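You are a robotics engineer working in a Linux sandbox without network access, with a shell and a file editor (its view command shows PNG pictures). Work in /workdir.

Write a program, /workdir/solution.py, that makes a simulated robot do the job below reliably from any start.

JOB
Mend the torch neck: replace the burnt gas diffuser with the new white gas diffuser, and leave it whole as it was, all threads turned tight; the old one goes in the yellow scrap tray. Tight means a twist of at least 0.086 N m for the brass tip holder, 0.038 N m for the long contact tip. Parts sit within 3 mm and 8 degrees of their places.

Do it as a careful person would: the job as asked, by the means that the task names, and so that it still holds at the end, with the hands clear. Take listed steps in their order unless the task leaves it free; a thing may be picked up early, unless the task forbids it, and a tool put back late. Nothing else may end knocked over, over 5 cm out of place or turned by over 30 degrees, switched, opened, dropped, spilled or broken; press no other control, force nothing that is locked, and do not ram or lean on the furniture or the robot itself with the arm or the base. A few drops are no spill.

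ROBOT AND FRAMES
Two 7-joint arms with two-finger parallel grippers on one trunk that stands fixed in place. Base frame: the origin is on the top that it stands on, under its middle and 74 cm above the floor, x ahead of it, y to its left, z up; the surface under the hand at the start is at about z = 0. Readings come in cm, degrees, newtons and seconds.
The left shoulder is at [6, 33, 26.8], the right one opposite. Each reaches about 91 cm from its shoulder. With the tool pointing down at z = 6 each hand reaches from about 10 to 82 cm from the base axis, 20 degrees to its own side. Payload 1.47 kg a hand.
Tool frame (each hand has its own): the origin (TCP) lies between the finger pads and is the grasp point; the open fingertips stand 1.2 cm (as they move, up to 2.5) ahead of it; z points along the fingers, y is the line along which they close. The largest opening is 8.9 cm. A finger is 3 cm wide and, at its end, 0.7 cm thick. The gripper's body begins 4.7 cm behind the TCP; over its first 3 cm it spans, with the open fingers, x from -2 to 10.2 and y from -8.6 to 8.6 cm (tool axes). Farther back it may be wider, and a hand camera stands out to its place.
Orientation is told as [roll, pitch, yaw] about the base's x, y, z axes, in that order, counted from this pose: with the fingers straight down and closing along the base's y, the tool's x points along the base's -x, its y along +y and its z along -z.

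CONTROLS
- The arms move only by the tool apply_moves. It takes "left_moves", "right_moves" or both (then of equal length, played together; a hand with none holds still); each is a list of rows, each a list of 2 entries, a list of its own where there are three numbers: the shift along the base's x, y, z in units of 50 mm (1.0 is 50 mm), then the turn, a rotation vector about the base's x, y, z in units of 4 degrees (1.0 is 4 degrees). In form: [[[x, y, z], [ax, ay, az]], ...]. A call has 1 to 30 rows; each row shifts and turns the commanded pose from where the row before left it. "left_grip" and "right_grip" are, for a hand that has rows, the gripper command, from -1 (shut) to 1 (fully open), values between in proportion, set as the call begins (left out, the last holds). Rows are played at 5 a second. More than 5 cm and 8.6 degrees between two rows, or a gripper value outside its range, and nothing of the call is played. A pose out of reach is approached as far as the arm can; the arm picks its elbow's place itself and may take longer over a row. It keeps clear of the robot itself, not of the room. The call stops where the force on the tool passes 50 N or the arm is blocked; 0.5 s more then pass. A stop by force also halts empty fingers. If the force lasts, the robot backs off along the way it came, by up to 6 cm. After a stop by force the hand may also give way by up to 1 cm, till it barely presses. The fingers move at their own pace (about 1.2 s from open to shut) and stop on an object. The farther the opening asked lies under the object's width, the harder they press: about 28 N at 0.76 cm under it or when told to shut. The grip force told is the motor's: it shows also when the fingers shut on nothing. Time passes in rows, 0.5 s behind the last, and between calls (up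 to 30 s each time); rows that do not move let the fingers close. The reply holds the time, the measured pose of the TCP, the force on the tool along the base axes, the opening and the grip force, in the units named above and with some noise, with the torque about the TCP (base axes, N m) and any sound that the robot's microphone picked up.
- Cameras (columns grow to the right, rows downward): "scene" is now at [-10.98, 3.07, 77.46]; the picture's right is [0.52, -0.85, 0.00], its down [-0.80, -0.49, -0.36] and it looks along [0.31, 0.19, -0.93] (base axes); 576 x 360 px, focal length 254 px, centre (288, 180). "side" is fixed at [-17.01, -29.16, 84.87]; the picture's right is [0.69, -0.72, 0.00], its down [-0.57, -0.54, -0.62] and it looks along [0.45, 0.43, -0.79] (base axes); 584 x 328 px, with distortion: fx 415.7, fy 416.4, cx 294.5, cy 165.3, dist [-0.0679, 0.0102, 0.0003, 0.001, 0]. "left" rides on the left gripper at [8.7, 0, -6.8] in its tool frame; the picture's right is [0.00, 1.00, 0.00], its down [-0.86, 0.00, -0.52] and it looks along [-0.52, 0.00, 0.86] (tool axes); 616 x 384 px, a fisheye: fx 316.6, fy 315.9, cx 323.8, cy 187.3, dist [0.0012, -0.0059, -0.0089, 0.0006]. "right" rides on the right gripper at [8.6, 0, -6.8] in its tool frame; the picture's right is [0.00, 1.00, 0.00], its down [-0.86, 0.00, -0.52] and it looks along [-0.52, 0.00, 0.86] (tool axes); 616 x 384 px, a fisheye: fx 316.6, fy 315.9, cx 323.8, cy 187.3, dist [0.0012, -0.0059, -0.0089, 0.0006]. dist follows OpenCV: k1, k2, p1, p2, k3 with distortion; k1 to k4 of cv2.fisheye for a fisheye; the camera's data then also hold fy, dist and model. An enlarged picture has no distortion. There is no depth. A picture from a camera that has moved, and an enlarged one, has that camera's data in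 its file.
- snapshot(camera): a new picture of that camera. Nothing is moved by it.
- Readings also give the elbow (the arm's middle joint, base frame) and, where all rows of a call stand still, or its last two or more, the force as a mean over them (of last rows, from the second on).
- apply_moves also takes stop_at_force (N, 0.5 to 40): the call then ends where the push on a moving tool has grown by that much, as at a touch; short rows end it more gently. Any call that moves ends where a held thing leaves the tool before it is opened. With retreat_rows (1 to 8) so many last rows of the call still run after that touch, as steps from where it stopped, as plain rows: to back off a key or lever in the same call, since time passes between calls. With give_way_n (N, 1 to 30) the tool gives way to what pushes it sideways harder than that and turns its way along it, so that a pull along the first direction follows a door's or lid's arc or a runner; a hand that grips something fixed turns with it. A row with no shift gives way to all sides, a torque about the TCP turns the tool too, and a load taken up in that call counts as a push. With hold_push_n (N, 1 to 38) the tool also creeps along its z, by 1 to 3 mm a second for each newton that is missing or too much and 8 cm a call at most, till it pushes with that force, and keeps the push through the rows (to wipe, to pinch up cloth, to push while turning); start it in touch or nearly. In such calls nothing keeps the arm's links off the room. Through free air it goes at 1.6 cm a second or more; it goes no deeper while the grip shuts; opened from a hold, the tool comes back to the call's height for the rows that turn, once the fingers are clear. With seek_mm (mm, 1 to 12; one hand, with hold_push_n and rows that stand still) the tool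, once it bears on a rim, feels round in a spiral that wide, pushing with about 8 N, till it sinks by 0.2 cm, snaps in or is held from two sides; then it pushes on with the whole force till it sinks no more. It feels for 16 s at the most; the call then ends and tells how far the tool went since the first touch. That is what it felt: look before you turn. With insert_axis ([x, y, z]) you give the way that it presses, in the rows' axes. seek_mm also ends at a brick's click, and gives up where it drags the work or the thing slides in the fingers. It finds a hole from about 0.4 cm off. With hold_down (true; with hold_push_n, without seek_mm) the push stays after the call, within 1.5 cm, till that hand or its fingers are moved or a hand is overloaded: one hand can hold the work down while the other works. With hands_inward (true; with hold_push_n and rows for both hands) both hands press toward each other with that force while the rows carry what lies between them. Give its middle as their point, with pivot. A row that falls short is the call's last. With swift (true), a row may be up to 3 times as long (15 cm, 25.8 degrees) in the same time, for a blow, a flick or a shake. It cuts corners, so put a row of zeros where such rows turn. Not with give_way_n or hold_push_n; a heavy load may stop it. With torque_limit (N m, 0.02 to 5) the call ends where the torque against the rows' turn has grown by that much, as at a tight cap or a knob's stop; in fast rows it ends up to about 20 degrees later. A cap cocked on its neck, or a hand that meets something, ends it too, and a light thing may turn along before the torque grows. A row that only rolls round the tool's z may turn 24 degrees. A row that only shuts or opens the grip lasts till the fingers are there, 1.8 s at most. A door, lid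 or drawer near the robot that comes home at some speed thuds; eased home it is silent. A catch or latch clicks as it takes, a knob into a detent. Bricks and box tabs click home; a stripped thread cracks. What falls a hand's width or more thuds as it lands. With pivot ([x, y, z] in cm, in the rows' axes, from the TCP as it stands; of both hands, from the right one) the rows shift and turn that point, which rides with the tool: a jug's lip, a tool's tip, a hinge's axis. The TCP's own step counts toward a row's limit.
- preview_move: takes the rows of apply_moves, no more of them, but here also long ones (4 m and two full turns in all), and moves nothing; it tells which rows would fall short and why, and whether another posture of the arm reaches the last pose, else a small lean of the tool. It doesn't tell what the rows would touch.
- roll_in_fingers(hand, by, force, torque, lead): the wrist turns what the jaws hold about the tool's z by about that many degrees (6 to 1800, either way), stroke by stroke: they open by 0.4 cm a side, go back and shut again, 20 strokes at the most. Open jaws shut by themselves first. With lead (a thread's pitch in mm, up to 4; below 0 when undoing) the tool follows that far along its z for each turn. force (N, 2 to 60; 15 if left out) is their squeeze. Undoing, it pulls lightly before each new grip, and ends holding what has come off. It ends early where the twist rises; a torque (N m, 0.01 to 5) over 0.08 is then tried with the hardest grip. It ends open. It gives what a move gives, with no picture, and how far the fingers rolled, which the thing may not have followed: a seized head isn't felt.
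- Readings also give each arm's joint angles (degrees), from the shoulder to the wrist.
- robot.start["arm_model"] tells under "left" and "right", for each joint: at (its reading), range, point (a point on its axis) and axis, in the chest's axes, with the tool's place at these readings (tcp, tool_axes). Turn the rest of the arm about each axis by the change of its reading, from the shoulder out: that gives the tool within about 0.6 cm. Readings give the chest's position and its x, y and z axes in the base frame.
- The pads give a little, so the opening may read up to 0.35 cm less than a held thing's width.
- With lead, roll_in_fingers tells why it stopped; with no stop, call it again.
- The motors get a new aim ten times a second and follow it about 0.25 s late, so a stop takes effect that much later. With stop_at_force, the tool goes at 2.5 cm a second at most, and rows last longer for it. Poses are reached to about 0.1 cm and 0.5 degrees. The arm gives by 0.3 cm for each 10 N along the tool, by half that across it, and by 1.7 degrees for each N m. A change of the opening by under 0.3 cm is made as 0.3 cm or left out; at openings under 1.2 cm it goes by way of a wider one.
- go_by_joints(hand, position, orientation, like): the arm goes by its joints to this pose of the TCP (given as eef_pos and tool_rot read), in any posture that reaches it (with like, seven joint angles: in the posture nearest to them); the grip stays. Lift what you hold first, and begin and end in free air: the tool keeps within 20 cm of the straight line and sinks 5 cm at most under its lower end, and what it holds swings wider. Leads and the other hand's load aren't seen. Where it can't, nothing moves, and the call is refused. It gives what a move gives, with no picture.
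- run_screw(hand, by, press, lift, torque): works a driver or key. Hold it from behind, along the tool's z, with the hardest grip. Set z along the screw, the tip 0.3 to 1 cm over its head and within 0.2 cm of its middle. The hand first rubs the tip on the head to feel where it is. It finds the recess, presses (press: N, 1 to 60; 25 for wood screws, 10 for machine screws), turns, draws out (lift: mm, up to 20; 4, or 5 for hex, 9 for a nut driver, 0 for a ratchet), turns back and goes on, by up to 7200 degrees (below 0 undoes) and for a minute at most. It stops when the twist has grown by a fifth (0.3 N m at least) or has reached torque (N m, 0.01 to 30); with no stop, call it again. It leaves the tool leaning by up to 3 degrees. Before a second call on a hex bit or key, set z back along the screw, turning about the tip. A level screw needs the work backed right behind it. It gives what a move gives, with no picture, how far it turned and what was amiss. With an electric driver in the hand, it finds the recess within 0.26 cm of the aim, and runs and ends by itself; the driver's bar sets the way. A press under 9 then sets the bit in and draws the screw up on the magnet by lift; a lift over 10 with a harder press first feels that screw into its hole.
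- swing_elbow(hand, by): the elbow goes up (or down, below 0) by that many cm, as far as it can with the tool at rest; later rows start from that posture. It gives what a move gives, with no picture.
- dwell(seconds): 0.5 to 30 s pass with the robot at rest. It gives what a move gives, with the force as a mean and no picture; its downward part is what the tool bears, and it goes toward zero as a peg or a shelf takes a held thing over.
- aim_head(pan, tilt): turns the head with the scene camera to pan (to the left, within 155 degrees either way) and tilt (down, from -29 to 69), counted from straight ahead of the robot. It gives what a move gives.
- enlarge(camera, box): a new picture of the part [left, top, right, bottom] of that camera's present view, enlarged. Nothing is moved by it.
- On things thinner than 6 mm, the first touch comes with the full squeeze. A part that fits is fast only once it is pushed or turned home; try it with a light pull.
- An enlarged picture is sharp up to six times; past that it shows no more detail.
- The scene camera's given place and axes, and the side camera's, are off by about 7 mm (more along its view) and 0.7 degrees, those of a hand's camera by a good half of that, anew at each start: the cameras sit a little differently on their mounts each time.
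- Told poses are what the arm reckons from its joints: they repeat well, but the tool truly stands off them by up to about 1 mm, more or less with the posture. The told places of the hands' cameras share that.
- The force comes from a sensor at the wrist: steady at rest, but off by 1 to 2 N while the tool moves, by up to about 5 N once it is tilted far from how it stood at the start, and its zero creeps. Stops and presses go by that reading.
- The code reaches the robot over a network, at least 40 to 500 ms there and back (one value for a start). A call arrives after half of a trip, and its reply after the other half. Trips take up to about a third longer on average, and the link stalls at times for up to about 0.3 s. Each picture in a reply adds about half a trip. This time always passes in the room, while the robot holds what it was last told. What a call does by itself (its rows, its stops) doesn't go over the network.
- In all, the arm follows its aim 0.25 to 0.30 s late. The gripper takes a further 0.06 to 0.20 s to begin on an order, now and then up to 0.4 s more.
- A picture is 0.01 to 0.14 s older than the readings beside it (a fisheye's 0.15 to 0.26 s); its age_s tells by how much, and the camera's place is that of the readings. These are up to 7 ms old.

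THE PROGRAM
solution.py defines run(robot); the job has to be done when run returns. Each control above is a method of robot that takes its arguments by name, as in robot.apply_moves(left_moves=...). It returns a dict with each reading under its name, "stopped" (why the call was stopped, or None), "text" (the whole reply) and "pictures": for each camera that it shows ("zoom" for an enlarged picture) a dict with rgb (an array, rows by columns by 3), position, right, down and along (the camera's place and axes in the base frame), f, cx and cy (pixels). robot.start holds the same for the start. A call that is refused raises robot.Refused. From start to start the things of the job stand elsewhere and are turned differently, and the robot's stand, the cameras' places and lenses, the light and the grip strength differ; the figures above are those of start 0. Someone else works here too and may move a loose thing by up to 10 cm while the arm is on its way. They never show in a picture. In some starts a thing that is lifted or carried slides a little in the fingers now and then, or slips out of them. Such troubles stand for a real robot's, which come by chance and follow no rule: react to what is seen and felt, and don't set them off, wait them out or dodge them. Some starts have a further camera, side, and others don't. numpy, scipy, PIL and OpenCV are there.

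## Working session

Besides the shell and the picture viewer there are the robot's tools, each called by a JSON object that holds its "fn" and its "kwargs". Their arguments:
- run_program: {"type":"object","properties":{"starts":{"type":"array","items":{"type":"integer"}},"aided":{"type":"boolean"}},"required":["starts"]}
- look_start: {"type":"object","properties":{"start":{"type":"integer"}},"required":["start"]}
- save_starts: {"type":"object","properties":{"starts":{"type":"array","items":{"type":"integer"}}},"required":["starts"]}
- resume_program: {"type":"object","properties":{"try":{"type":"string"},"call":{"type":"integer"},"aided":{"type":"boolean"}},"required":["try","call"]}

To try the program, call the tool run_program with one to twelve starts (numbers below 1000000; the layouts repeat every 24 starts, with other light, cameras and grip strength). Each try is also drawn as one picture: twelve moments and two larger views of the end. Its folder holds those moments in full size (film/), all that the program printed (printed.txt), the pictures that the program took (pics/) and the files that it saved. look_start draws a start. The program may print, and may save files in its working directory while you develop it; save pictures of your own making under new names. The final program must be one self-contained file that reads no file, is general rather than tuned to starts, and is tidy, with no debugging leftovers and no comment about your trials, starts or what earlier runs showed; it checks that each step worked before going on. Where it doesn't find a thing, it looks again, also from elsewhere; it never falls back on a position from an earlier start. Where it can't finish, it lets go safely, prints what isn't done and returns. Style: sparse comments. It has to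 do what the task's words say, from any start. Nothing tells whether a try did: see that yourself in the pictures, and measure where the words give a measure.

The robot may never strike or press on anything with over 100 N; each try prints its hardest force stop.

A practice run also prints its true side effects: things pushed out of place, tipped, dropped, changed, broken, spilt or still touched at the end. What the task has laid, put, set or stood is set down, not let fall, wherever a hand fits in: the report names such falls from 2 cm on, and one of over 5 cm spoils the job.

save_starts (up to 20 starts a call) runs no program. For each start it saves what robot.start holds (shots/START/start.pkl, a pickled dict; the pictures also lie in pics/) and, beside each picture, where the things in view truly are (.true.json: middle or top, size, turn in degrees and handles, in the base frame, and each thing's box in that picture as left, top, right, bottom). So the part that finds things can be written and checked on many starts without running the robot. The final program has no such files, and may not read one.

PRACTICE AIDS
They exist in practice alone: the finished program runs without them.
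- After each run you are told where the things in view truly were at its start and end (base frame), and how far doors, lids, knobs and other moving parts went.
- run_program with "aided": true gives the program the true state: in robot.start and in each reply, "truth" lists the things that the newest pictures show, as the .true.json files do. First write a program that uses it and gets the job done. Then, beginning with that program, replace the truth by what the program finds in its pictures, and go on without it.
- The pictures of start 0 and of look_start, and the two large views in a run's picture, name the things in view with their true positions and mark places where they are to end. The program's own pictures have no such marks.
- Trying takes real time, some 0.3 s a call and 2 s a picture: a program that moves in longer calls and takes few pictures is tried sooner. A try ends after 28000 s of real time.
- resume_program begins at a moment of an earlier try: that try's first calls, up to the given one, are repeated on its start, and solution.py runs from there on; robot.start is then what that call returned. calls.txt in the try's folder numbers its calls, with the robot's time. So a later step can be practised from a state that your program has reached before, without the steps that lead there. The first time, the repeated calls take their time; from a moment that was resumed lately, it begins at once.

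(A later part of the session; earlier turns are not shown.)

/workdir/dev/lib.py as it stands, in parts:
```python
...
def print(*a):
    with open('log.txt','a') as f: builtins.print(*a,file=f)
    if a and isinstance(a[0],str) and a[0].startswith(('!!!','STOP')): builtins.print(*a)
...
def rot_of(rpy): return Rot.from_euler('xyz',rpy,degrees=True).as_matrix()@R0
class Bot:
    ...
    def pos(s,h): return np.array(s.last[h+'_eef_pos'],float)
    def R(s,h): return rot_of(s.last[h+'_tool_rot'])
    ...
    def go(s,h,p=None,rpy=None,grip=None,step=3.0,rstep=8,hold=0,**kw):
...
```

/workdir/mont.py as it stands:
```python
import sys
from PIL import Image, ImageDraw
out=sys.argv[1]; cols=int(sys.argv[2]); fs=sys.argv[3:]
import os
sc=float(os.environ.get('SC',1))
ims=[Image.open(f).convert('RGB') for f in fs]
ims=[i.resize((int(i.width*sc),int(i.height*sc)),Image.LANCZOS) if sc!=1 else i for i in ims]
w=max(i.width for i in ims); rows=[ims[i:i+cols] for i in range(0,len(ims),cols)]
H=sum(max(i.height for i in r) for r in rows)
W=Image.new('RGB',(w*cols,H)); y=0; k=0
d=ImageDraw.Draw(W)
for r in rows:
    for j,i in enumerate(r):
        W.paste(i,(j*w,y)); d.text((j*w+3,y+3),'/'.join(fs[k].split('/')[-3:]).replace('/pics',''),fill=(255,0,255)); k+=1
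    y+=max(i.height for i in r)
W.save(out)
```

{"fn": "run_program", "kwargs": {"starts": [0,2,3,4,5,6,7,8], "aided": true}}

```text
start 0: the program ran to its end; ended at 239 s after 122 calls; force stops 0; side effects: none; picture: runs/012_start0/film.png
truly, at the start (base frame, cm): white gas diffuser middle [29.0, 26.3, 1.9], turned -94.0 degrees; long contact tip middle [24.5, 8.0, 12.9], turned -90.0 degrees; push-on nozzle middle [24.5, 8.0, 10.5], turned -90.0 degrees; scrap tray top [23.8, -7.9, 0.4], turned -64.0 degrees; leaflet middle [50.6, 2.8, 12.8], turned -81.0 degrees; orange spatter blanket middle [24.4, 58.9, 2.3], its own corners [[22.6, 60.0, 0.1], [19.7, 45.6, 2.7], [24.0, 57.9, 6.7], [31.9, 74.5, 0.6]], 24% lying open; blanket weight middle [25.1, 79.3, 2.3], turned -90.0 degrees; blanket weight middle [17.8, 78.5, 2.3], turned -90.0 degrees; blanket weight middle [32.3, 78.5, 2.3], turned -90.0 degrees; blanket weight middle [10.6, 79.3, 2.3], turned -90.0 degrees; torch neck stand middle [24.5, 8.0, 5.6], turned -90.0 degrees; yellow scrap tray middle [23.8, -7.9, 1.4], turned -64.0 degrees; weight rack middle [21.5, 87.5, 0.9], turned -90.0 degrees
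truly, at the end (base frame, cm): white gas diffuser middle [24.5, 8.0, 8.7], turned -95.0 degrees; red insulating washer middle [22.4, -30.6, 0.3], turned -90.0 degrees; brass tip holder middle [29.9, -39.1, 0.8], turned -105.0 degrees; long contact tip middle [29.9, -39.1, 2.6], turned -105.0 degrees; push-on nozzle middle [32.0, -47.9, 4.0], turned -90.0 degrees; burnt gas diffuser middle [23.8, -7.9, 1.4], turned -90.0 degrees; scrap tray top [23.8, -7.9, 0.4], turned -64.0 degrees; yellow scrap tray middle [23.8, -7.9, 1.4], turned -64.0 degrees; orange spatter blanket middle [24.4, 58.9, 2.3], its own corners [[22.6, 60.0, 0.1], [19.7, 45.6, 2.7], [24.0, 57.9, 6.7], [31.9, 74.5, 0.6]], 24% lying open; blanket weight middle [25.1, 79.3, 2.3], turned -90.0 degrees; blanket weight middle [17.8, 78.5, 2.3], turned -90.0 degrees; blanket weight middle [32.3, 78.5, 2.3], turned -90.0 degrees; torch neck stand middle [24.5, 8.0, 5.6], turned -90.0 degrees; blanket weight middle [10.6, 79.3, 2.3], turned -90.0 degrees; leaflet middle [50.6, 2.8, 12.8], turned -81.0 degrees
!!! LOST washer {'name': 'red insulating washer', 'centre': [22.4, -30.6, 0.3], 'size': [2.0, 2.0, 0.6], 'yaw': -90.0, 'tilt': 0, 'foot_top_z': [0.0, 0.6]}
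STOP lost washer

start 2: the program ran to its end; ended at 30 s after 20 calls; force stops 0; side effects: none; picture: runs/012_start2/film.png
truly, at the start (base frame, cm): white gas diffuser middle [25.1, 10.3, 1.9], turned -111.0 degrees; long contact tip middle [24.5, -7.0, 12.9], turned -90.0 degrees; push-on nozzle middle [24.5, -7.0, 10.5], turned -90.0 degrees; scrap tray top [23.5, -27.9, 0.4], turned -111.0 degrees; leaflet middle [49.5, -11.5, 12.8], turned -84.0 degrees; spares board middle [25.1, 10.3, 0.9], turned -111.0 degrees; torch neck stand middle [24.5, -7.0, 5.6], turned -90.0 degrees; contact tip box middle [53.5, 25.0, 1.4], turned -90.0 degrees; gas nozzle box middle [61.5, 25.0, 1.8], turned -90.0 degrees; yellow scrap tray middle [23.5, -27.9, 1.4], turned -111.0 degrees
truly, at the end (base frame, cm): white gas diffuser middle [25.1, 10.3, 1.9], turned -111.0 degrees; red insulating washer middle [24.5, -7.0, 10.0], turned -90.0 degrees; brass tip holder middle [24.5, -7.0, 11.1], turned -90.0 degrees; long contact tip middle [24.5, -7.0, 12.9], turned -90.0 degrees; push-on nozzle middle [34.0, -37.8, 1.4], turned -25.0 degrees; burnt gas diffuser middle [24.5, -7.0, 8.7], turned -90.0 degrees; scrap tray top [23.5, -27.9, 0.4], turned -111.0 degrees; yellow scrap tray middle [23.5, -27.9, 1.4], turned -111.0 degrees; blanket weight middle [25.1, 64.3, 2.3], turned -90.0 degrees; blanket weight middle [32.4, 63.5, 2.3], turned -90.0 degrees; orange spatter blanket middle [24.5, 43.9, 2.3], its own corners [[22.6, 45.0, 0.1], [19.7, 30.6, 2.7], [24.0, 42.9, 6.7], [31.9, 59.5, 0.6]], 24% lying open; weight rack middle [21.5, 72.5, 0.9], turned -90.0 degrees; leaflet middle [49.5, -11.5, 12.8], turned -84.0 degrees; red tape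 gun middle [50.9, -79.9, 2.9], turned 0.0 degrees
!!! LOST nozzle {'name': 'push-on nozzle', 'centre': [34.0, -37.8, 1.4], 'size': [2.8, 2.8, 8.0], 'yaw': -25.0, 'tilt': 90, 'foot_top_z': [-0.5, 3.3]}
STOP lost nozzle

start 3: the program ran to its end; ended at 234 s after 121 calls; force stops 0; side effects: none; picture: runs/012_start3/film.png
truly, at the start (base frame, cm): white gas diffuser middle [26.0, 25.8, 1.9], turned -79.0 degrees; long contact tip middle [24.5, 8.0, 12.9], turned -90.0 degrees; push-on nozzle middle [24.5, 8.0, 10.5], turned -90.0 degrees; scrap tray top [23.8, -8.2, 0.4], turned -91.0 degrees; leaflet middle [49.9, 8.5, 12.8], turned -83.0 degrees; torch neck stand middle [24.5, 8.0, 5.6], turned -90.0 degrees; yellow scrap tray middle [23.8, -8.2, 1.4], turned -91.0 degrees; contact tip box middle [53.5, 40.0, 1.4], turned -90.0 degrees
truly, at the end (base frame, cm): white gas diffuser middle [24.5, 7.9, 8.7], turned -67.0 degrees; red insulating washer middle [22.3, -27.8, 0.3], turned -93.0 degrees; brass tip holder middle [30.1, -39.0, 0.8], turned -90.0 degrees; long contact tip middle [30.1, -39.0, 2.6], turned -90.0 degrees; push-on nozzle middle [32.1, -48.0, 4.0], turned -90.0 degrees; burnt gas diffuser middle [23.9, -8.2, 1.4], turned -90.0 degrees; scrap tray top [23.8, -8.2, 0.4], turned -91.0 degrees; yellow scrap tray middle [23.8, -8.2, 1.4], turned -91.0 degrees; orange spatter blanket middle [24.5, 58.9, 2.3], its own corners [[22.6, 60.0, 0.1], [19.7, 45.6, 2.7], [24.0, 57.9, 6.7], [31.9, 74.5, 0.6]], 24% lying open; blanket weight middle [25.1, 79.3, 2.3], turned -90.0 degrees; blanket weight middle [17.9, 78.5, 2.3], turned -90.0 degrees; blanket weight middle [32.4, 78.5, 2.3], turned -90.0 degrees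; blanket weight middle [10.6, 79.3, 2.3], turned -90.0 degrees; torch neck stand middle [24.5, 8.0, 5.6], turned -90.0 degrees
!!! LOST washer {'name': 'red insulating washer', 'centre': [22.3, -27.8, 0.3], 'size': [2.0, 2.0, 0.6], 'yaw': -93.0, 'tilt': 0, 'foot_top_z': [0.0, 0.6]}
STOP lost washer

start 4: the program ran to its end; ended at 237 s after 121 calls; force stops 0; side effects: none; picture: runs/012_start4/film.png
truly, at the start (base frame, cm): white gas diffuser middle [26.3, 14.5, 1.9], turned -109.0 degrees; long contact tip middle [24.5, -2.0, 12.9], turned -90.0 degrees; push-on nozzle middle [24.5, -2.0, 10.5], turned -90.0 degrees; scrap tray top [25.3, -20.0, 0.4], turned -97.0 degrees; leaflet middle [50.3, -3.2, 12.8], turned -103.0 degrees; spares board middle [26.3, 14.5, 0.9], turned -109.0 degrees; torch neck stand middle [24.5, -2.0, 5.6], turned -90.0 degrees; yellow scrap tray middle [25.3, -20.0, 1.4], turned -97.0 degrees; contact tip box middle [53.5, 30.0, 1.4], turned -90.0 degrees
truly, at the end (base frame, cm): white gas diffuser middle [24.5, -2.0, 8.7], turned -102.0 degrees; red insulating washer middle [22.7, -29.4, 0.3], turned -90.0 degrees; brass tip holder middle [30.1, -39.0, 0.8], turned -91.0 degrees; long contact tip middle [30.1, -39.0, 2.6], turned -91.0 degrees; push-on nozzle middle [32.2, -48.0, 4.0], turned -90.0 degrees; burnt gas diffuser middle [25.4, -19.9, 1.4], turned -90.0 degrees; scrap tray top [25.3, -20.0, 0.4], turned -97.0 degrees; yellow scrap tray middle [25.3, -20.0, 1.4], turned -97.0 degrees; orange spatter blanket middle [24.5, 48.9, 2.3], its own corners [[22.6, 50.0, 0.1], [19.7, 35.6, 2.7], [24.0, 47.9, 6.7], [31.9, 64.5, 0.6]], 24% lying open; blanket weight middle [25.1, 69.3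, 2.3], turned -90.0 degrees; blanket weight middle [17.9, 68.5, 2.3], turned -90.0 degrees; blanket weight middle [32.4, 68.5, 2.3], turned -90.0 degrees; torch neck stand middle [24.5, -2.0, 5.6], turned -90.0 degrees; weight rack middle [21.5, 77.5, 0.9], turned -90.0 degrees; leaflet middle [50.3, -3.2, 12.8], turned -103.0 degrees
!!! LOST washer {'name': 'red insulating washer', 'centre': [22.7, -29.4, 0.3], 'size': [2.0, 2.0, 0.6], 'yaw': -90.0, 'tilt': 0, 'foot_top_z': [0.0, 0.6]}
STOP lost washer

start 5: the program ran to its end; ended at 454 s after 164 calls; force stops 0; side effects: none; picture: runs/012_start5/film.png
truly, at the start (base frame, cm): white gas diffuser middle [24.4, 25.2, 1.9], turned -120.0 degrees; long contact tip middle [24.5, 8.0, 12.9], turned -90.0 degrees; push-on nozzle middle [24.5, 8.0, 10.5], turned -90.0 degrees; scrap tray top [23.6, -11.7, 0.4], turned -51.0 degrees; leaflet middle [46.4, 9.4, 12.8], turned -94.0 degrees; spares board middle [24.4, 25.2, 0.9], turned -120.0 degrees
truly, at the end (base frame, cm): white gas diffuser middle [24.5, 8.1, 8.7], turned -121.0 degrees; red insulating washer middle [24.4, 8.0, 10.0], turned 58.0 degrees; brass tip holder middle [24.5, 8.0, 11.1], turned -104.0 degrees; long contact tip middle [24.5, 8.0, 12.9], turned -104.0 degrees; push-on nozzle middle [32.0, -46.2, 1.4], turned 10.0 degrees; burnt gas diffuser middle [23.6, -11.7, 1.4], turned -90.0 degrees; scrap tray top [23.6, -11.7, 0.4], turned -51.0 degrees; yellow scrap tray middle [23.6, -11.7, 1.4], turned -51.0 degrees; orange spatter blanket middle [24.5, 58.9, 2.3], its own corners [[22.6, 60.0, 0.1], [19.7, 45.6, 2.7], [24.0, 57.9, 6.7], [31.9, 74.5, 0.6]], 24% lying open; blanket weight middle [25.1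, 79.3, 2.3], turned -90.0 degrees; blanket weight middle [17.9, 78.5, 2.3], turned -90.0 degrees; blanket weight middle [32.4, 78.5, 2.3], turned -90.0 degrees; blanket weight middle [10.6, 79.3, 2.3], turned -90.0 degrees
!!! LOST nozzle {'name': 'push-on nozzle', 'centre': [32.0, -46.2, 1.4], 'size': [2.8, 2.8, 8.0], 'yaw': 10.0, 'tilt': 90, 'foot_top_z': [-0.5, 3.3]}
STOP lost nozzle

start 6: the program ran to its end; ended at 245 s after 121 calls; force stops 0; side effects: none; picture: runs/012_start6/film.png
truly, at the start (base frame, cm): white gas diffuser middle [23.4, 17.0, 1.9], turned -124.0 degrees; long contact tip middle [24.5, -2.0, 12.9], turned -90.0 degrees; push-on nozzle middle [24.5, -2.0, 10.5], turned -90.0 degrees; scrap tray top [26.1, -20.2, 0.4], turned -92.0 degrees; leaflet middle [49.4, -1.7, 12.8], turned -107.0 degrees; yellow scrap tray middle [26.1, -20.2, 1.4], turned -92.0 degrees; torch neck stand middle [24.5, -2.0, 5.6], turned -90.0 degrees; spares board middle [23.4, 17.0, 0.9], turned -124.0 degrees
truly, at the end (base frame, cm): white gas diffuser middle [24.4, -2.1, 8.7], turned -120.0 degrees; red insulating washer middle [22.6, -30.6, 0.3], turned 91.0 degrees; brass tip holder middle [30.1, -39.0, 0.8], turned -91.0 degrees; long contact tip middle [30.1, -39.0, 2.6], turned -91.0 degrees; push-on nozzle middle [32.0, -48.0, 4.0], turned -90.0 degrees; burnt gas diffuser middle [26.2, -20.1, 1.4], turned -90.0 degrees; scrap tray top [26.1, -20.2, 0.4], turned -92.0 degrees; yellow scrap tray middle [26.1, -20.2, 1.4], turned -92.0 degrees; torch neck stand middle [24.5, -2.0, 5.6], turned -90.0 degrees; orange spatter blanket middle [24.5, 48.9, 2.3], its own corners [[22.6, 50.0, 0.1], [19.7, 35.6, 2.7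], [24.0, 47.9, 6.7], [31.9, 64.5, 0.6]], 24% lying open; blanket weight middle [25.1, 69.3, 2.3], turned -90.0 degrees; blanket weight middle [17.8, 68.5, 2.3], turned -90.0 degrees; blanket weight middle [32.3, 68.5, 2.3], turned -90.0 degrees; blanket weight middle [10.6, 69.3, 2.3], turned -90.0 degrees; leaflet middle [49.4, -1.7, 12.8], turned -107.0 degrees; weight rack middle [21.5, 77.5, 0.9], turned -90.0 degrees
!!! LOST washer {'name': 'red insulating washer', 'centre': [22.6, -30.6, 0.3], 'size': [2.0, 2.0, 0.6], 'yaw': 91.0, 'tilt': 180, 'foot_top_z': [0.0, 0.6]}
STOP lost washer

start 7: the program ran to its end; ended at 235 s after 121 calls; force stops 0; side effects: none; picture: runs/012_start7/film.png
truly, at the start (base frame, cm): white gas diffuser middle [25.0, 17.2, 1.9], turned -55.0 degrees; long contact tip middle [24.5, -2.0, 12.9], turned -90.0 degrees; push-on nozzle middle [24.5, -2.0, 10.5], turned -90.0 degrees; scrap tray top [23.4, -24.3, 0.4], turned -88.0 degrees; leaflet middle [49.6, -0.7, 12.8], turned -89.0 degrees; spares board middle [25.0, 17.2, 0.9], turned -55.0 degrees; torch neck stand middle [24.5, -2.0, 5.6], turned -90.0 degrees; yellow scrap tray middle [23.4, -24.3, 1.4], turned -88.0 degrees; contact tip box middle [53.5, 30.0, 1.4], turned -90.0 degrees; gas nozzle box middle [61.5, 30.0, 1.8], turned -90.0 degrees
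truly, at the end (base frame, cm): white gas diffuser middle [24.5, -1.9, 8.7], turned -54.0 degrees; red insulating washer middle [22.6, -32.3, 0.3], turned -88.0 degrees; brass tip holder middle [30.1, -39.0, 0.8], turned -91.0 degrees; long contact tip middle [30.1, -39.0, 2.6], turned -91.0 degrees; push-on nozzle middle [32.1, -48.0, 4.0], turned -90.0 degrees; burnt gas diffuser middle [23.5, -24.3, 1.4], turned -90.0 degrees; scrap tray top [23.4, -24.3, 0.4], turned -88.0 degrees; yellow scrap tray middle [23.4, -24.3, 1.4], turned -88.0 degrees; orange spatter blanket middle [24.5, 48.9, 2.3], its own corners [[22.6, 50.0, 0.1], [19.7, 35.6, 2.7], [24.0, 47.9, 6.7], [31.9, 64.5, 0.6]], 24% lying open; blanket weight middle [25.1, 69.3, 2.3], turned -90.0 degrees; blanket weight middle [17.8, 68.5, 2.3], turned -90.0 degrees; blanket weight middle [32.3, 68.5, 2.3], turned -90.0 degrees; torch neck stand middle [24.5, -2.0, 5.6], turned -90.0 degrees; blanket weight middle [10.6, 69.3, 2.3], turned -90.0 degrees; weight rack middle [21.5, 77.5, 0.9], turned -90.0 degrees; leaflet middle [49.6, -0.7, 12.8], turned -89.0 degrees
!!! LOST washer {'name': 'red insulating washer', 'centre': [22.6, -32.3, 0.3], 'size': [2.0, 2.0, 0.6], 'yaw': -88.0, 'tilt': 0, 'foot_top_z': [0.0, 0.6]}
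STOP lost washer

start 8: the program ran to its end; ended at 264 s after 122 calls; force stops 0; side effects: none; picture: runs/012_start8/film.png
truly, at the start (base frame, cm): white gas diffuser middle [27.2, 12.8, 1.9], turned -82.0 degrees; long contact tip middle [24.5, -2.0, 12.9], turned -90.0 degrees; push-on nozzle middle [24.5, -2.0, 10.5], turned -90.0 degrees; scrap tray top [23.1, -20.0, 0.4], turned -110.0 degrees; yellow scrap tray middle [23.1, -20.0, 1.4], turned -110.0 degrees; leaflet middle [46.5, 3.0, 12.8], turned -92.0 degrees; torch neck stand middle [24.5, -2.0, 5.6], turned -90.0 degrees; spares board middle [27.2, 12.8, 0.9], turned -82.0 degrees
truly, at the end (base frame, cm): white gas diffuser middle [24.5, -1.9, 8.7], turned -81.0 degrees; red insulating washer middle [22.7, -29.0, 0.3], turned -90.0 degrees; brass tip holder middle [30.0, -39.1, 0.8], turned -92.0 degrees; long contact tip middle [30.0, -39.1, 2.6], turned -92.0 degrees; push-on nozzle middle [32.0, -48.2, 4.0], turned -90.0 degrees; burnt gas diffuser middle [23.1, -19.9, 1.4], turned -90.0 degrees; scrap tray top [23.1, -20.0, 0.4], turned -110.0 degrees; yellow scrap tray middle [23.1, -20.0, 1.4], turned -110.0 degrees; orange spatter blanket middle [24.5, 48.9, 2.3], its own corners [[22.6, 50.0, 0.1], [19.7, 35.6, 2.7], [24.0, 47.9, 6.7], [31.9, 64.5, 0.6]], 24% lying open; blanket weight middle [25.1, 69.3, 2.3], turned -90.0 degrees; blanket weight middle [17.8, 68.5, 2.3], turned -90.0 degrees; blanket weight middle [32.3, 68.5, 2.3], turned -90.0 degrees; torch neck stand middle [24.5, -2.0, 5.6], turned -90.0 degrees; blanket weight middle [10.6, 69.3, 2.3], turned -90.0 degrees; weight rack middle [21.5, 77.5, 0.9], turned -90.0 degrees; leaflet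 middle [46.5, 3.0, 12.8], turned -92.0 degrees
!!! LOST washer {'name': 'red insulating washer', 'centre': [22.7, -29.0, 0.3], 'size': [2.0, 2.0, 0.6], 'yaw': -90.0, 'tilt': 0, 'foot_top_z': [0.0, 0.6]}
STOP lost washer
```

```bash
cd /workdir; for s in 0 2 5 6; do echo == $s; grep -h 'inhand\|undo\|screw' runs/012_start$s/log.txt | cut -c1-150 | sed 's/stopped in row.*asked; the//' ; done
```

```text
== 0
  inhand nozzle gripped [ 0.02 -0.02 -0.99] tilt 0 w 2.75 27.8 t 14.3 stop  []
  inhand nozzle lifted [ 0.01  0.02 -0.95] tilt 0 w 2.75 27.5 t 15.9 stop  ['heard: pop']
  inhand nozzle carried [-0.06  0.01 -0.96] tilt 1 w 2.75 28.0 t 20.6 stop  []
  inhand nozzle above [ 0.03 -0.01 -0.89] tilt 1 w 2.75 27.2 t 22.6 stop  []
  inhand nozzle down [ 0.03 -0.03 -0.99] tilt 1 w 2.75 27.9 t 25.5 stop stopped in row 7 (right hand): the force on the tool changed by as much as was
  inhand holder gripped [-0.1   0.03 -1.95] tilt 0 w 1.57 27.6 t 39.2 stop  []
undo t 111.5 [24.44, 8.01, 13.45] [-0.6, -0.2, 39.9] F [0.3, -0.3, 0.2] T [0.06, 0.04, 0.01] w 2.44 0.0 stop  ['fingers rolled: -940.0', 'strokes: 6']
undo t 128.8 [24.33, 7.95, 14.03] [-0.6, -0.1, 39.8] F [0.5, 0.2, -0.7] T [-0.01, 0.08, 0.0] w 1.57 28.0 stop it has come off its thread and is still 
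  inhand holder undone [ 0.07  0.05 -2.03] tilt 1 w 1.57 28.0 t 128.8 stop it has come off its thread and is still held []
  inhand holder lifted [ 0.08  0.03 -2.  ] tilt 1 w 1.57 28.1 t 129.9 stop  []
  inhand holder carried [ 0.1  -0.04 -1.97] tilt 1 w 1.51 27.9 t 134.0 stop  []
  inhand holder above [ 0.09  0.01 -2.04] tilt 1 w 1.51 28.2 t 136.0 stop  []
  inhand holder down [ 0.02 -0.02 -2.02] tilt 0 w 1.51 27.8 t 139.2 stop stopped in row 7 (right hand): the force on the tool changed by as much as wa
  inhand washer gripped [ 0.09 -0.03 -2.37] tilt 0 w 1.97 27.8 t 151.4 stop  []
  inhand washer lifted [ 0.07  0.   -2.44] tilt 0 w 1.97 27.7 t 152.9 stop  []
  inhand washer carried [ 0.09 -0.02 -2.35] tilt 0 w 1.97 27.9 t 156.3 stop  []
  inhand washer above [ 0.04  0.02 -2.4 ] tilt 0 w 1.97 27.4 t 158.1 stop  []
  inhand washer down [ 0.03 -0.07 -2.4 ] tilt 0 w 1.97 28.2 t 178.4 stop  []
  inhand old gripped [-0.06 -0.06 -2.14] tilt 0 w 1.97 27.8 t 189.3 stop  []
  inhand old lifted [-0.05  0.   -2.1 ] tilt 0 w 1.97 27.9 t 193.5 stop  []
  inhand old carried [-0.05  0.   -2.1 ] tilt 0 w 1.97 28.3 t 194.5 stop  []
  inhand old above [-0.04  0.   -2.11] tilt 0 w 1.97 28.3 t 196.4 stop  []
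  inhand old down [-0.11  0.   -2.14] tilt 0 w 1.97 28.2 t 199.5 stop stopped in row 7 (right hand): the force on the tool changed by as much as was a
  inhand new gripped [-0.02  0.01 -2.19] tilt 0 w 1.97 27.7 t 211.6 stop  []
  inhand new lifted [-0.02 -0.07 -2.16] tilt 0 w 1.97 27.7 t 213.3 stop  []
  inhand new carried [-0.01  0.   -2.17] tilt 1 w 1.97 28.5 t 216.5 stop  []
  inhand new above [-0.06  0.03 -2.2 ] tilt 1 w 1.97 28.0 t 217.7 stop  []
  inhand new down [-0.06 -0.02 -2.19] tilt 0 w 1.97 27.1 t 223.6 stop stopped in row 21 (right hand): the force on the tool changed by as much as was 
  inhand washer gripped [ -0.11  -1.29 -13.52] tilt 0 w 0.0 23.1 t 234.3 stop  []
== 2
  inhand nozzle gripped [-0.02 -0.03 -0.94] tilt 0 w 2.76 28.3 t 19.6 stop  []
  inhand nozzle lifted [-0.07 -0.01 -1.03] tilt 1 w 2.76 27.4 t 21.5 stop  ['heard: pop']
  inhand nozzle carried [  2.07  10.52 -21.18] tilt 85 w 0.0 12.3 t 25.3 stop stopped in row 14 (right hand): the held thing left the tool; the comman
== 5
  inhand nozzle gripped [ 0.07  0.01 -0.98] tilt 0 w 2.77 28.1 t 24.1 stop  []
  inhand nozzle lifted [ 0.09  0.   -1.01] tilt 0 w 2.77 28.1 t 26.7 stop  ['heard: pop']
  inhand nozzle carried [ 0.13  0.04 -0.94] tilt 0 w 2.77 28.0 t 32.3 stop  []
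  inhand nozzle above [ 0.13 -0.05 -1.02] tilt 0 w 2.77 27.7 t 35.4 stop  []
  inhand nozzle down [ 0.06 -0.03 -1.04] tilt 0 w 2.77 28.1 t 40.0 stop stopped in row 7 (right hand): the force on the tool changed by as much as was
  inhand holder gripped [-0.06 -0.01 -1.91] tilt 0 w 1.55 27.7 t 61.0 stop  []
undo t 135.2 [24.46, 7.98, 13.31] [0.2, 0.6, 40.3] F [0.2, -0.2, -0.1] T [0.03, 0.02, 0.0] w 2.44 0.1 stop  ['fingers rolled: -940.0', 'strokes: 6']
undo t 153.1 [24.53, 8.07, 13.86] [0.0, 0.5, 40.0] F [0.1, -0.2, -0.5] T [0.04, 0.01, -0.01] w 1.55 27.7 stop it has come off its thread and is still 
  inhand holder undone [-0.03 -0.07 -1.96] tilt 0 w 1.55 27.7 t 153.1 stop it has come off its thread and is still held []
  inhand holder lifted [-0.1   0.05 -1.89] tilt 0 w 1.55 28.0 t 155.1 stop  []
  inhand holder carried [-0.05 -0.02 -1.91] tilt 1 w 1.55 27.5 t 160.2 stop  []
  inhand holder above [ 0.   -0.03 -1.9 ] tilt 1 w 1.55 28.0 t 163.3 stop  []
  inhand holder down [-0.07 -0.06 -1.91] tilt 0 w 1.55 28.0 t 167.9 stop stopped in row 7 (right hand): the force on the tool changed by as much as wa
  inhand washer gripped [ 0.    0.05 -2.34] tilt 0 w 1.95 28.1 t 184.6 stop  []
  inhand washer lifted [ 0.03 -0.02 -2.37] tilt 0 w 1.95 28.5 t 186.9 stop  []
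  inhand washer carried [ 0.04 -0.02 -2.33] tilt 0 w 1.91 27.8 t 192.4 stop  []
  inhand washer above [ 0.04 -0.02 -2.32] tilt 0 w 1.91 27.8 t 194.2 stop  []
  inhand washer down [ 0.04 -0.02 -2.32] tilt 0 w 1.91 28.6 t 219.8 stop  []
  inhand old gripped [-0.09  0.04 -2.16] tilt 0 w 1.95 27.7 t 233.9 stop  []
  inhand old lifted [-0.07 -0.01 -2.2 ] tilt 0 w 1.95 27.7 t 240.7 stop  []
  inhand old carried [-0.07  0.03 -2.16] tilt 0 w 1.95 27.5 t 242.7 stop  []
  inhand old above [-0.06 -0.03 -2.12] tilt 0 w 1.95 27.8 t 245.4 stop  []
  inhand old down [-0.08 -0.01 -2.14] tilt 0 w 1.95 27.7 t 249.7 stop stopped in row 7 (right hand): the force on the tool changed by as much as was a
  inhand new gripped [-0.05 -0.02 -2.13] tilt 1 w 1.95 28.1 t 266.2 stop  []
  inhand new lifted [ 0.    0.06 -2.11] tilt 1 w 1.95 28.1 t 269.1 stop  []
  inhand new carried [-0.05  0.09 -2.12] tilt 1 w 1.95 27.8 t 272.1 stop  []
  inhand new above [-0.01  0.05 -2.06] tilt 1 w 1.95 28.3 t 274.2 stop  []
  inhand new down [-0.04  0.05 -2.15] tilt 1 w 1.95 28.0 t 281.6 stop stopped in row 21 (right hand): the force on the tool changed by as much as was 
  inhand washer gripped [ 0.11 -0.04 -2.39] tilt 180 w 1.95 27.8 t 298.4 stop  []
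  inhand washer lifted [ 0.07 -0.01 -2.39] tilt 180 w 1.95 28.5 t 301.4 stop  []
  inhand washer carried [-0.03  0.01 -2.44] tilt 179 w 1.95 27.8 t 305.4 stop  []
  inhand washer above [ 0.06  0.02 -2.38] tilt 179 w 1.95 27.6 t 307.6 stop  []
  inhand washer down [ 0.01  0.01 -2.4 ] tilt 179 w 1.95 27.6 t 313.0 stop stopped in row 11 (right hand): the force on the tool changed by as much as
  inhand holder gripped [-0.01 -0.04 -1.85] tilt 0 w 1.55 27.8 t 330.3 stop  []
  inhand holder lifted [-0.02 -0.02 -1.8 ] tilt 0 w 1.55 28.2 t 333.2 stop  []
  inhand holder carried [-0.02  0.   -1.87] tilt 0 w 1.55 27.8 t 338.2 stop  []
  inhand holder above [ 0.    0.   -1.83] tilt 0 w 1.55 28.1 t 340.4 stop  []
  inhand holder down [ 0.    0.01 -1.81] tilt 0 w 1.55 28.1 t 344.5 stop stopped in row 6 (right hand): the force on the tool changed by as much as wa
screw t 424.9 [24.47, 7.97, 12.81] [-0.5, 0.0, -117.6] F [0.3, 0.3, 0.4] T [-0.06, 0.04, -0.01] w 2.44 0.1 stop it turns too hard, or the strokes slip
  inhand nozzle gripped [ 0.09  0.03 -0.97] tilt 0 w 2.77 28.0 t 442.0 stop  []
  inhand nozzle lifted [ 0.07 -0.01 -1.07] tilt 0 w 2.77 28.2 t 445.1 stop  []
  inhand nozzle carried [  2.28 -15.05 -21.63] tilt 90 w 0.0 22.1 t 448.1 stop stopped in row 6 (right hand): the held thing left the tool; the comman
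== 6
  inhand nozzle gripped [ 0.03 -0.01 -1.01] tilt 0 w 2.76 27.7 t 17.0 stop  []
  inhand nozzle lifted [ 0.    0.04 -0.95] tilt 0 w 2.76 28.5 t 18.6 stop  ['heard: pop']
  inhand nozzle carried [ 0.1   0.1  -0.89] tilt 0 w 2.76 27.8 t 22.6 stop  []
  inhand nozzle above [ 0.03 -0.07 -0.93] tilt 0 w 2.76 27.9 t 24.6 stop  []
  inhand nozzle down [ 0.06  0.01 -0.98] tilt 0 w 2.76 28.0 t 27.8 stop stopped in row 7 (right hand): the force on the tool changed by as much as was
  inhand holder gripped [ 0.02  0.02 -1.89] tilt 0 w 1.56 28.1 t 42.5 stop  []
undo t 105.6 [24.49, -2.02, 13.28] [-0.5, -0.4, 80.2] F [0.0, -0.4, -0.2] T [0.06, -0.01, 0.0] w 2.45 0.1 stop  ['fingers rolled: -800.0', 'strokes: 5
undo t 137.3 [24.48, -2.1, 13.83] [-0.3, -0.6, 80.2] F [0.2, 0.2, -0.8] T [-0.02, 0.03, -0.01] w 1.56 27.9 stop it has come off its thread and is stil
  inhand holder undone [ 0.02  0.1  -1.83] tilt 1 w 1.56 27.9 t 137.3 stop it has come off its thread and is still held []
  inhand holder lifted [ 0.03  0.08 -1.86] tilt 1 w 1.56 27.5 t 138.6 stop  []
  inhand holder carried [ 0.12  0.04 -1.86] tilt 1 w 1.56 27.9 t 142.7 stop  []
  inhand holder above [ 0.06  0.03 -1.79] tilt 1 w 1.56 27.2 t 144.8 stop  []
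  inhand holder down [ 0.08  0.   -1.89] tilt 0 w 1.56 27.6 t 147.9 stop stopped in row 7 (right hand): the force on the tool changed by as much as wa
  inhand washer gripped [ 0.02  0.   -2.35] tilt 0 w 1.97 28.2 t 160.0 stop  []
  inhand washer lifted [-0.01  0.03 -2.32] tilt 0 w 1.97 28.0 t 161.4 stop  []
  inhand washer carried [-0.02  0.04 -2.31] tilt 0 w 1.97 27.7 t 165.9 stop  []
  inhand washer above [-0.04  0.05 -2.3 ] tilt 0 w 1.97 28.5 t 166.9 stop  []
  inhand washer down [-0.04  0.05 -2.3 ] tilt 0 w 1.97 27.6 t 189.9 stop  []
  inhand old gripped [ 0.   -0.01 -2.18] tilt 0 w 1.97 28.4 t 199.2 stop  []
  inhand old lifted [-0.04  0.03 -2.22] tilt 0 w 1.97 27.7 t 203.6 stop  []
  inhand old carried [ 0.    0.06 -2.22] tilt 0 w 1.97 28.1 t 204.7 stop  []
  inhand old above [-0.03 -0.03 -2.16] tilt 0 w 1.97 27.9 t 206.5 stop  []
  inhand old down [ 0.01  0.06 -2.2 ] tilt 0 w 1.97 28.0 t 209.5 stop stopped in row 7 (right hand): the force on the tool changed by as much as was a
  inhand new gripped [-0.03 -0.02 -2.13] tilt 0 w 1.97 28.0 t 221.9 stop  []
  inhand new lifted [-0.14  0.03 -2.1 ] tilt 0 w 1.97 28.9 t 223.8 stop  []
  inhand new carried [-0.09  0.04 -2.11] tilt 0 w 1.97 27.6 t 226.1 stop  []
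  inhand new above [-0.09 -0.03 -2.11] tilt 0 w 1.97 27.9 t 227.3 stop  []
  inhand new down [-0.12 -0.03 -2.16] tilt 0 w 1.97 27.5 t 230.6 stop stopped in row 9 (right hand): the force on the tool changed by as much as was a
  inhand washer gripped [ -0.13  -1.17 -13.38] tilt 180 w 0.0 22.8 t 240.5 stop  []
```

```bash
cd /workdir; cat > dev/e9.py <<'E'
def run(robot):
    b=Bot(robot)
    b.go('left',[25,58,35]); b.go('right',[28,-5,30])
    def pv(h,p,rpy):
        p0=b.pos(h); Ra=b.R(h)
        rv=np.degrees(Rot.from_matrix(rot_of(rpy)@Ra.T).as_rotvec())
        rows=[[list((np.array([p[0],p[1],20])-p0)/5),list(rv/4)],[[0,0,(p[2]-20)/5],[0,0,0]]]
        return robot.preview_move(**{h+'_moves':rows})
    for p in ([22,-39,2.7],[30,-20,2.7],[5,0,2.7],[20,60,2.7]):
        r=pv('right',p,[0,0,0]); print({k:v for k,v in r.items() if k not in('truth',)})
    for yaw in (0,90,-90):
        print('yaw',yaw)
        for x in range(40,5,-4):
            line=''
            for y in range(44,-61,-4):
                r=pv('right',[x,y,2.7],[0,0,yaw]); t=r['text']
                line+='#' if 'short' in t and 'no row' not in t.lower() else '.'
            print('%3d'%x,line)
E
cat dev/lib.py dev/e9.py > solution.py
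```

```text
(no output)
```

{"fn": "run_program", "kwargs": {"starts": [1]}}

```text
start 1: the program ran to its end; ended at 88 s after 735 calls; force stops 0; side effects: none; picture: runs/013_start1/film.png
truly, at the start (base frame, cm): white gas diffuser middle [28.6, 15.2, 1.9], turned -93.0 degrees; long contact tip middle [24.5, -2.0, 12.9], turned -90.0 degrees; push-on nozzle middle [24.5, -2.0, 10.5], turned -90.0 degrees; scrap tray top [25.9, -17.6, 0.4], turned -110.0 degrees; leaflet middle [48.4, -2.9, 12.8], turned -86.0 degrees; spares board middle [28.6, 15.2, 0.9], turned -93.0 degrees; yellow scrap tray middle [25.9, -17.6, 1.4], turned -110.0 degrees; torch neck stand middle [24.5, -2.0, 5.6], turned -90.0 degrees
truly, at the end (base frame, cm): white gas diffuser middle [28.6, 15.2, 1.9], turned -93.0 degrees; long contact tip middle [24.5, -2.0, 12.9], turned -90.0 degrees; push-on nozzle middle [24.5, -2.0, 10.5], turned -90.0 degrees; scrap tray top [25.9, -17.6, 0.4], turned -110.0 degrees; torch neck stand middle [24.5, -2.0, 5.6], turned -90.0 degrees; leaflet middle [48.4, -2.9, 12.8], turned -86.0 degrees; yellow scrap tray middle [25.9, -17.6, 1.4], turned -110.0 degrees; orange spatter blanket middle [24.5, 48.9, 2.3], its own corners [[22.6, 50.0, 0.1], [19.7, 35.6, 2.7], [24.0, 47.9, 6.7], [31.9, 64.5, 0.6]], 24% lying open; blanket weight middle [25.1, 69.3, 2.3], turned -90.0 degrees; blanket weight middle [17.8, 68.5, 2.3], turned -90.0 degrees; spares board middle [28.6, 15.2, 0.9], turned -93.0 degrees; blanket weight middle [32.3, 68.5, 2.3], turned -90.0 degrees; blanket weight middle [10.6, 69.3, 2.3], turned -90.0 degrees; weight rack middle [21.5, 77.5, 0.9], turned -90.0 degrees
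```

```bash
cd /workdir; cut -c1-900 runs/013_start1/log.txt
```

```text
{'stopped': None, 'text': "right hand would fall short: row 1, 2 (row 1: the arm would meet the robot's body; short by 7.9 cm and 0.0 degrees; no clear posture reaches the last pose from here; it does with the tool turned by [-11.0, 11.0, 0.0] degrees about the base axes)", 'right hand would fall short': "row 1, 2 (row 1: the arm would meet the robot's body; short by 7.9 cm and 0.0 degrees; no clear posture reaches the last pose from here; it does with the tool turned by [-11.0, 11.0, 0.0] degrees about the base axes)", 'pictures': {}}
{'stopped': None, 'text': 'every row is in reach', 'every row is in reach': '', 'pictures': {}}
{'stopped': None, 'text': "right hand would fall short: row 1, 2 (row 1: the arm would meet the robot's body; short by 3.1 cm and 0.0 degrees; no clear posture reaches the last pose from here)", 'right hand would fall short': "row 1, 2 (row 1: the arm would meet the robot's body; short by 3.1 cm and 0.0 degrees; no clear posture reaches the last pose from here)", 'pictures': {}}
{'stopped': None, 'text': 'right hand would fall short: row 1, 2 (row 1: the arm is stretched; short by 27.0 cm and 0.0 degrees; no clear posture reaches the last pose from here)', 'right hand would fall short': 'row 1, 2 (row 1: the arm is stretched; short by 27.0 cm and 0.0 degrees; no clear posture reaches the last pose from here)', 'pictures': {}}
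yaw 0
 40 ####.......................
 36 ####.......................
 32 ###........................
 28 ###.......................#
 24 ####...............##....##
 20 #####............##########
 16 ######..........###########
 12 #######....#....###########
  8 #######....#...############
yaw 90
 40 #########.#################
 36 ######.......##############
 32 #####.........#############
 28 ####...##......############
 24 ###....##.......###########
 20 #####..##.......###########
 16 #####..###......###########
 12 ######.###......###########
  8 ######..#####..############
yaw -90
 40 ####.......................
 36 ####.......................
 32 ###........................
 28 ###........................
 24 ###........................
 20 #####............#####.....
 16 #####...........#######....
 12 #######.........###########
  8 ########..###..############
```

```bash
cd /workdir; python3 mont.py v/a.png 3 $(ls runs/012_start2/pics/*right.png | tail -2) $(ls runs/012_start5/pics/*right.png | tail -1) $(ls runs/012_start0/pics/*right.png | tail -1) $(ls runs/012_start6/pics/*right.png | tail -1) $(ls runs/012_start8/pics/*right.png | tail -1) $(ls runs/012_start3/pics/*right.png | tail -1) $(ls runs/012_start4/pics/*right.png | tail -1) $(ls runs/012_start7/pics/*right.png | tail -1); SC=0.7 python3 mont.py v/b.png 4 shots/{12,13,14,15,16,17,18,19,20,21,22,23}/pics/000_scene.png
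```

```text
(no output)
```

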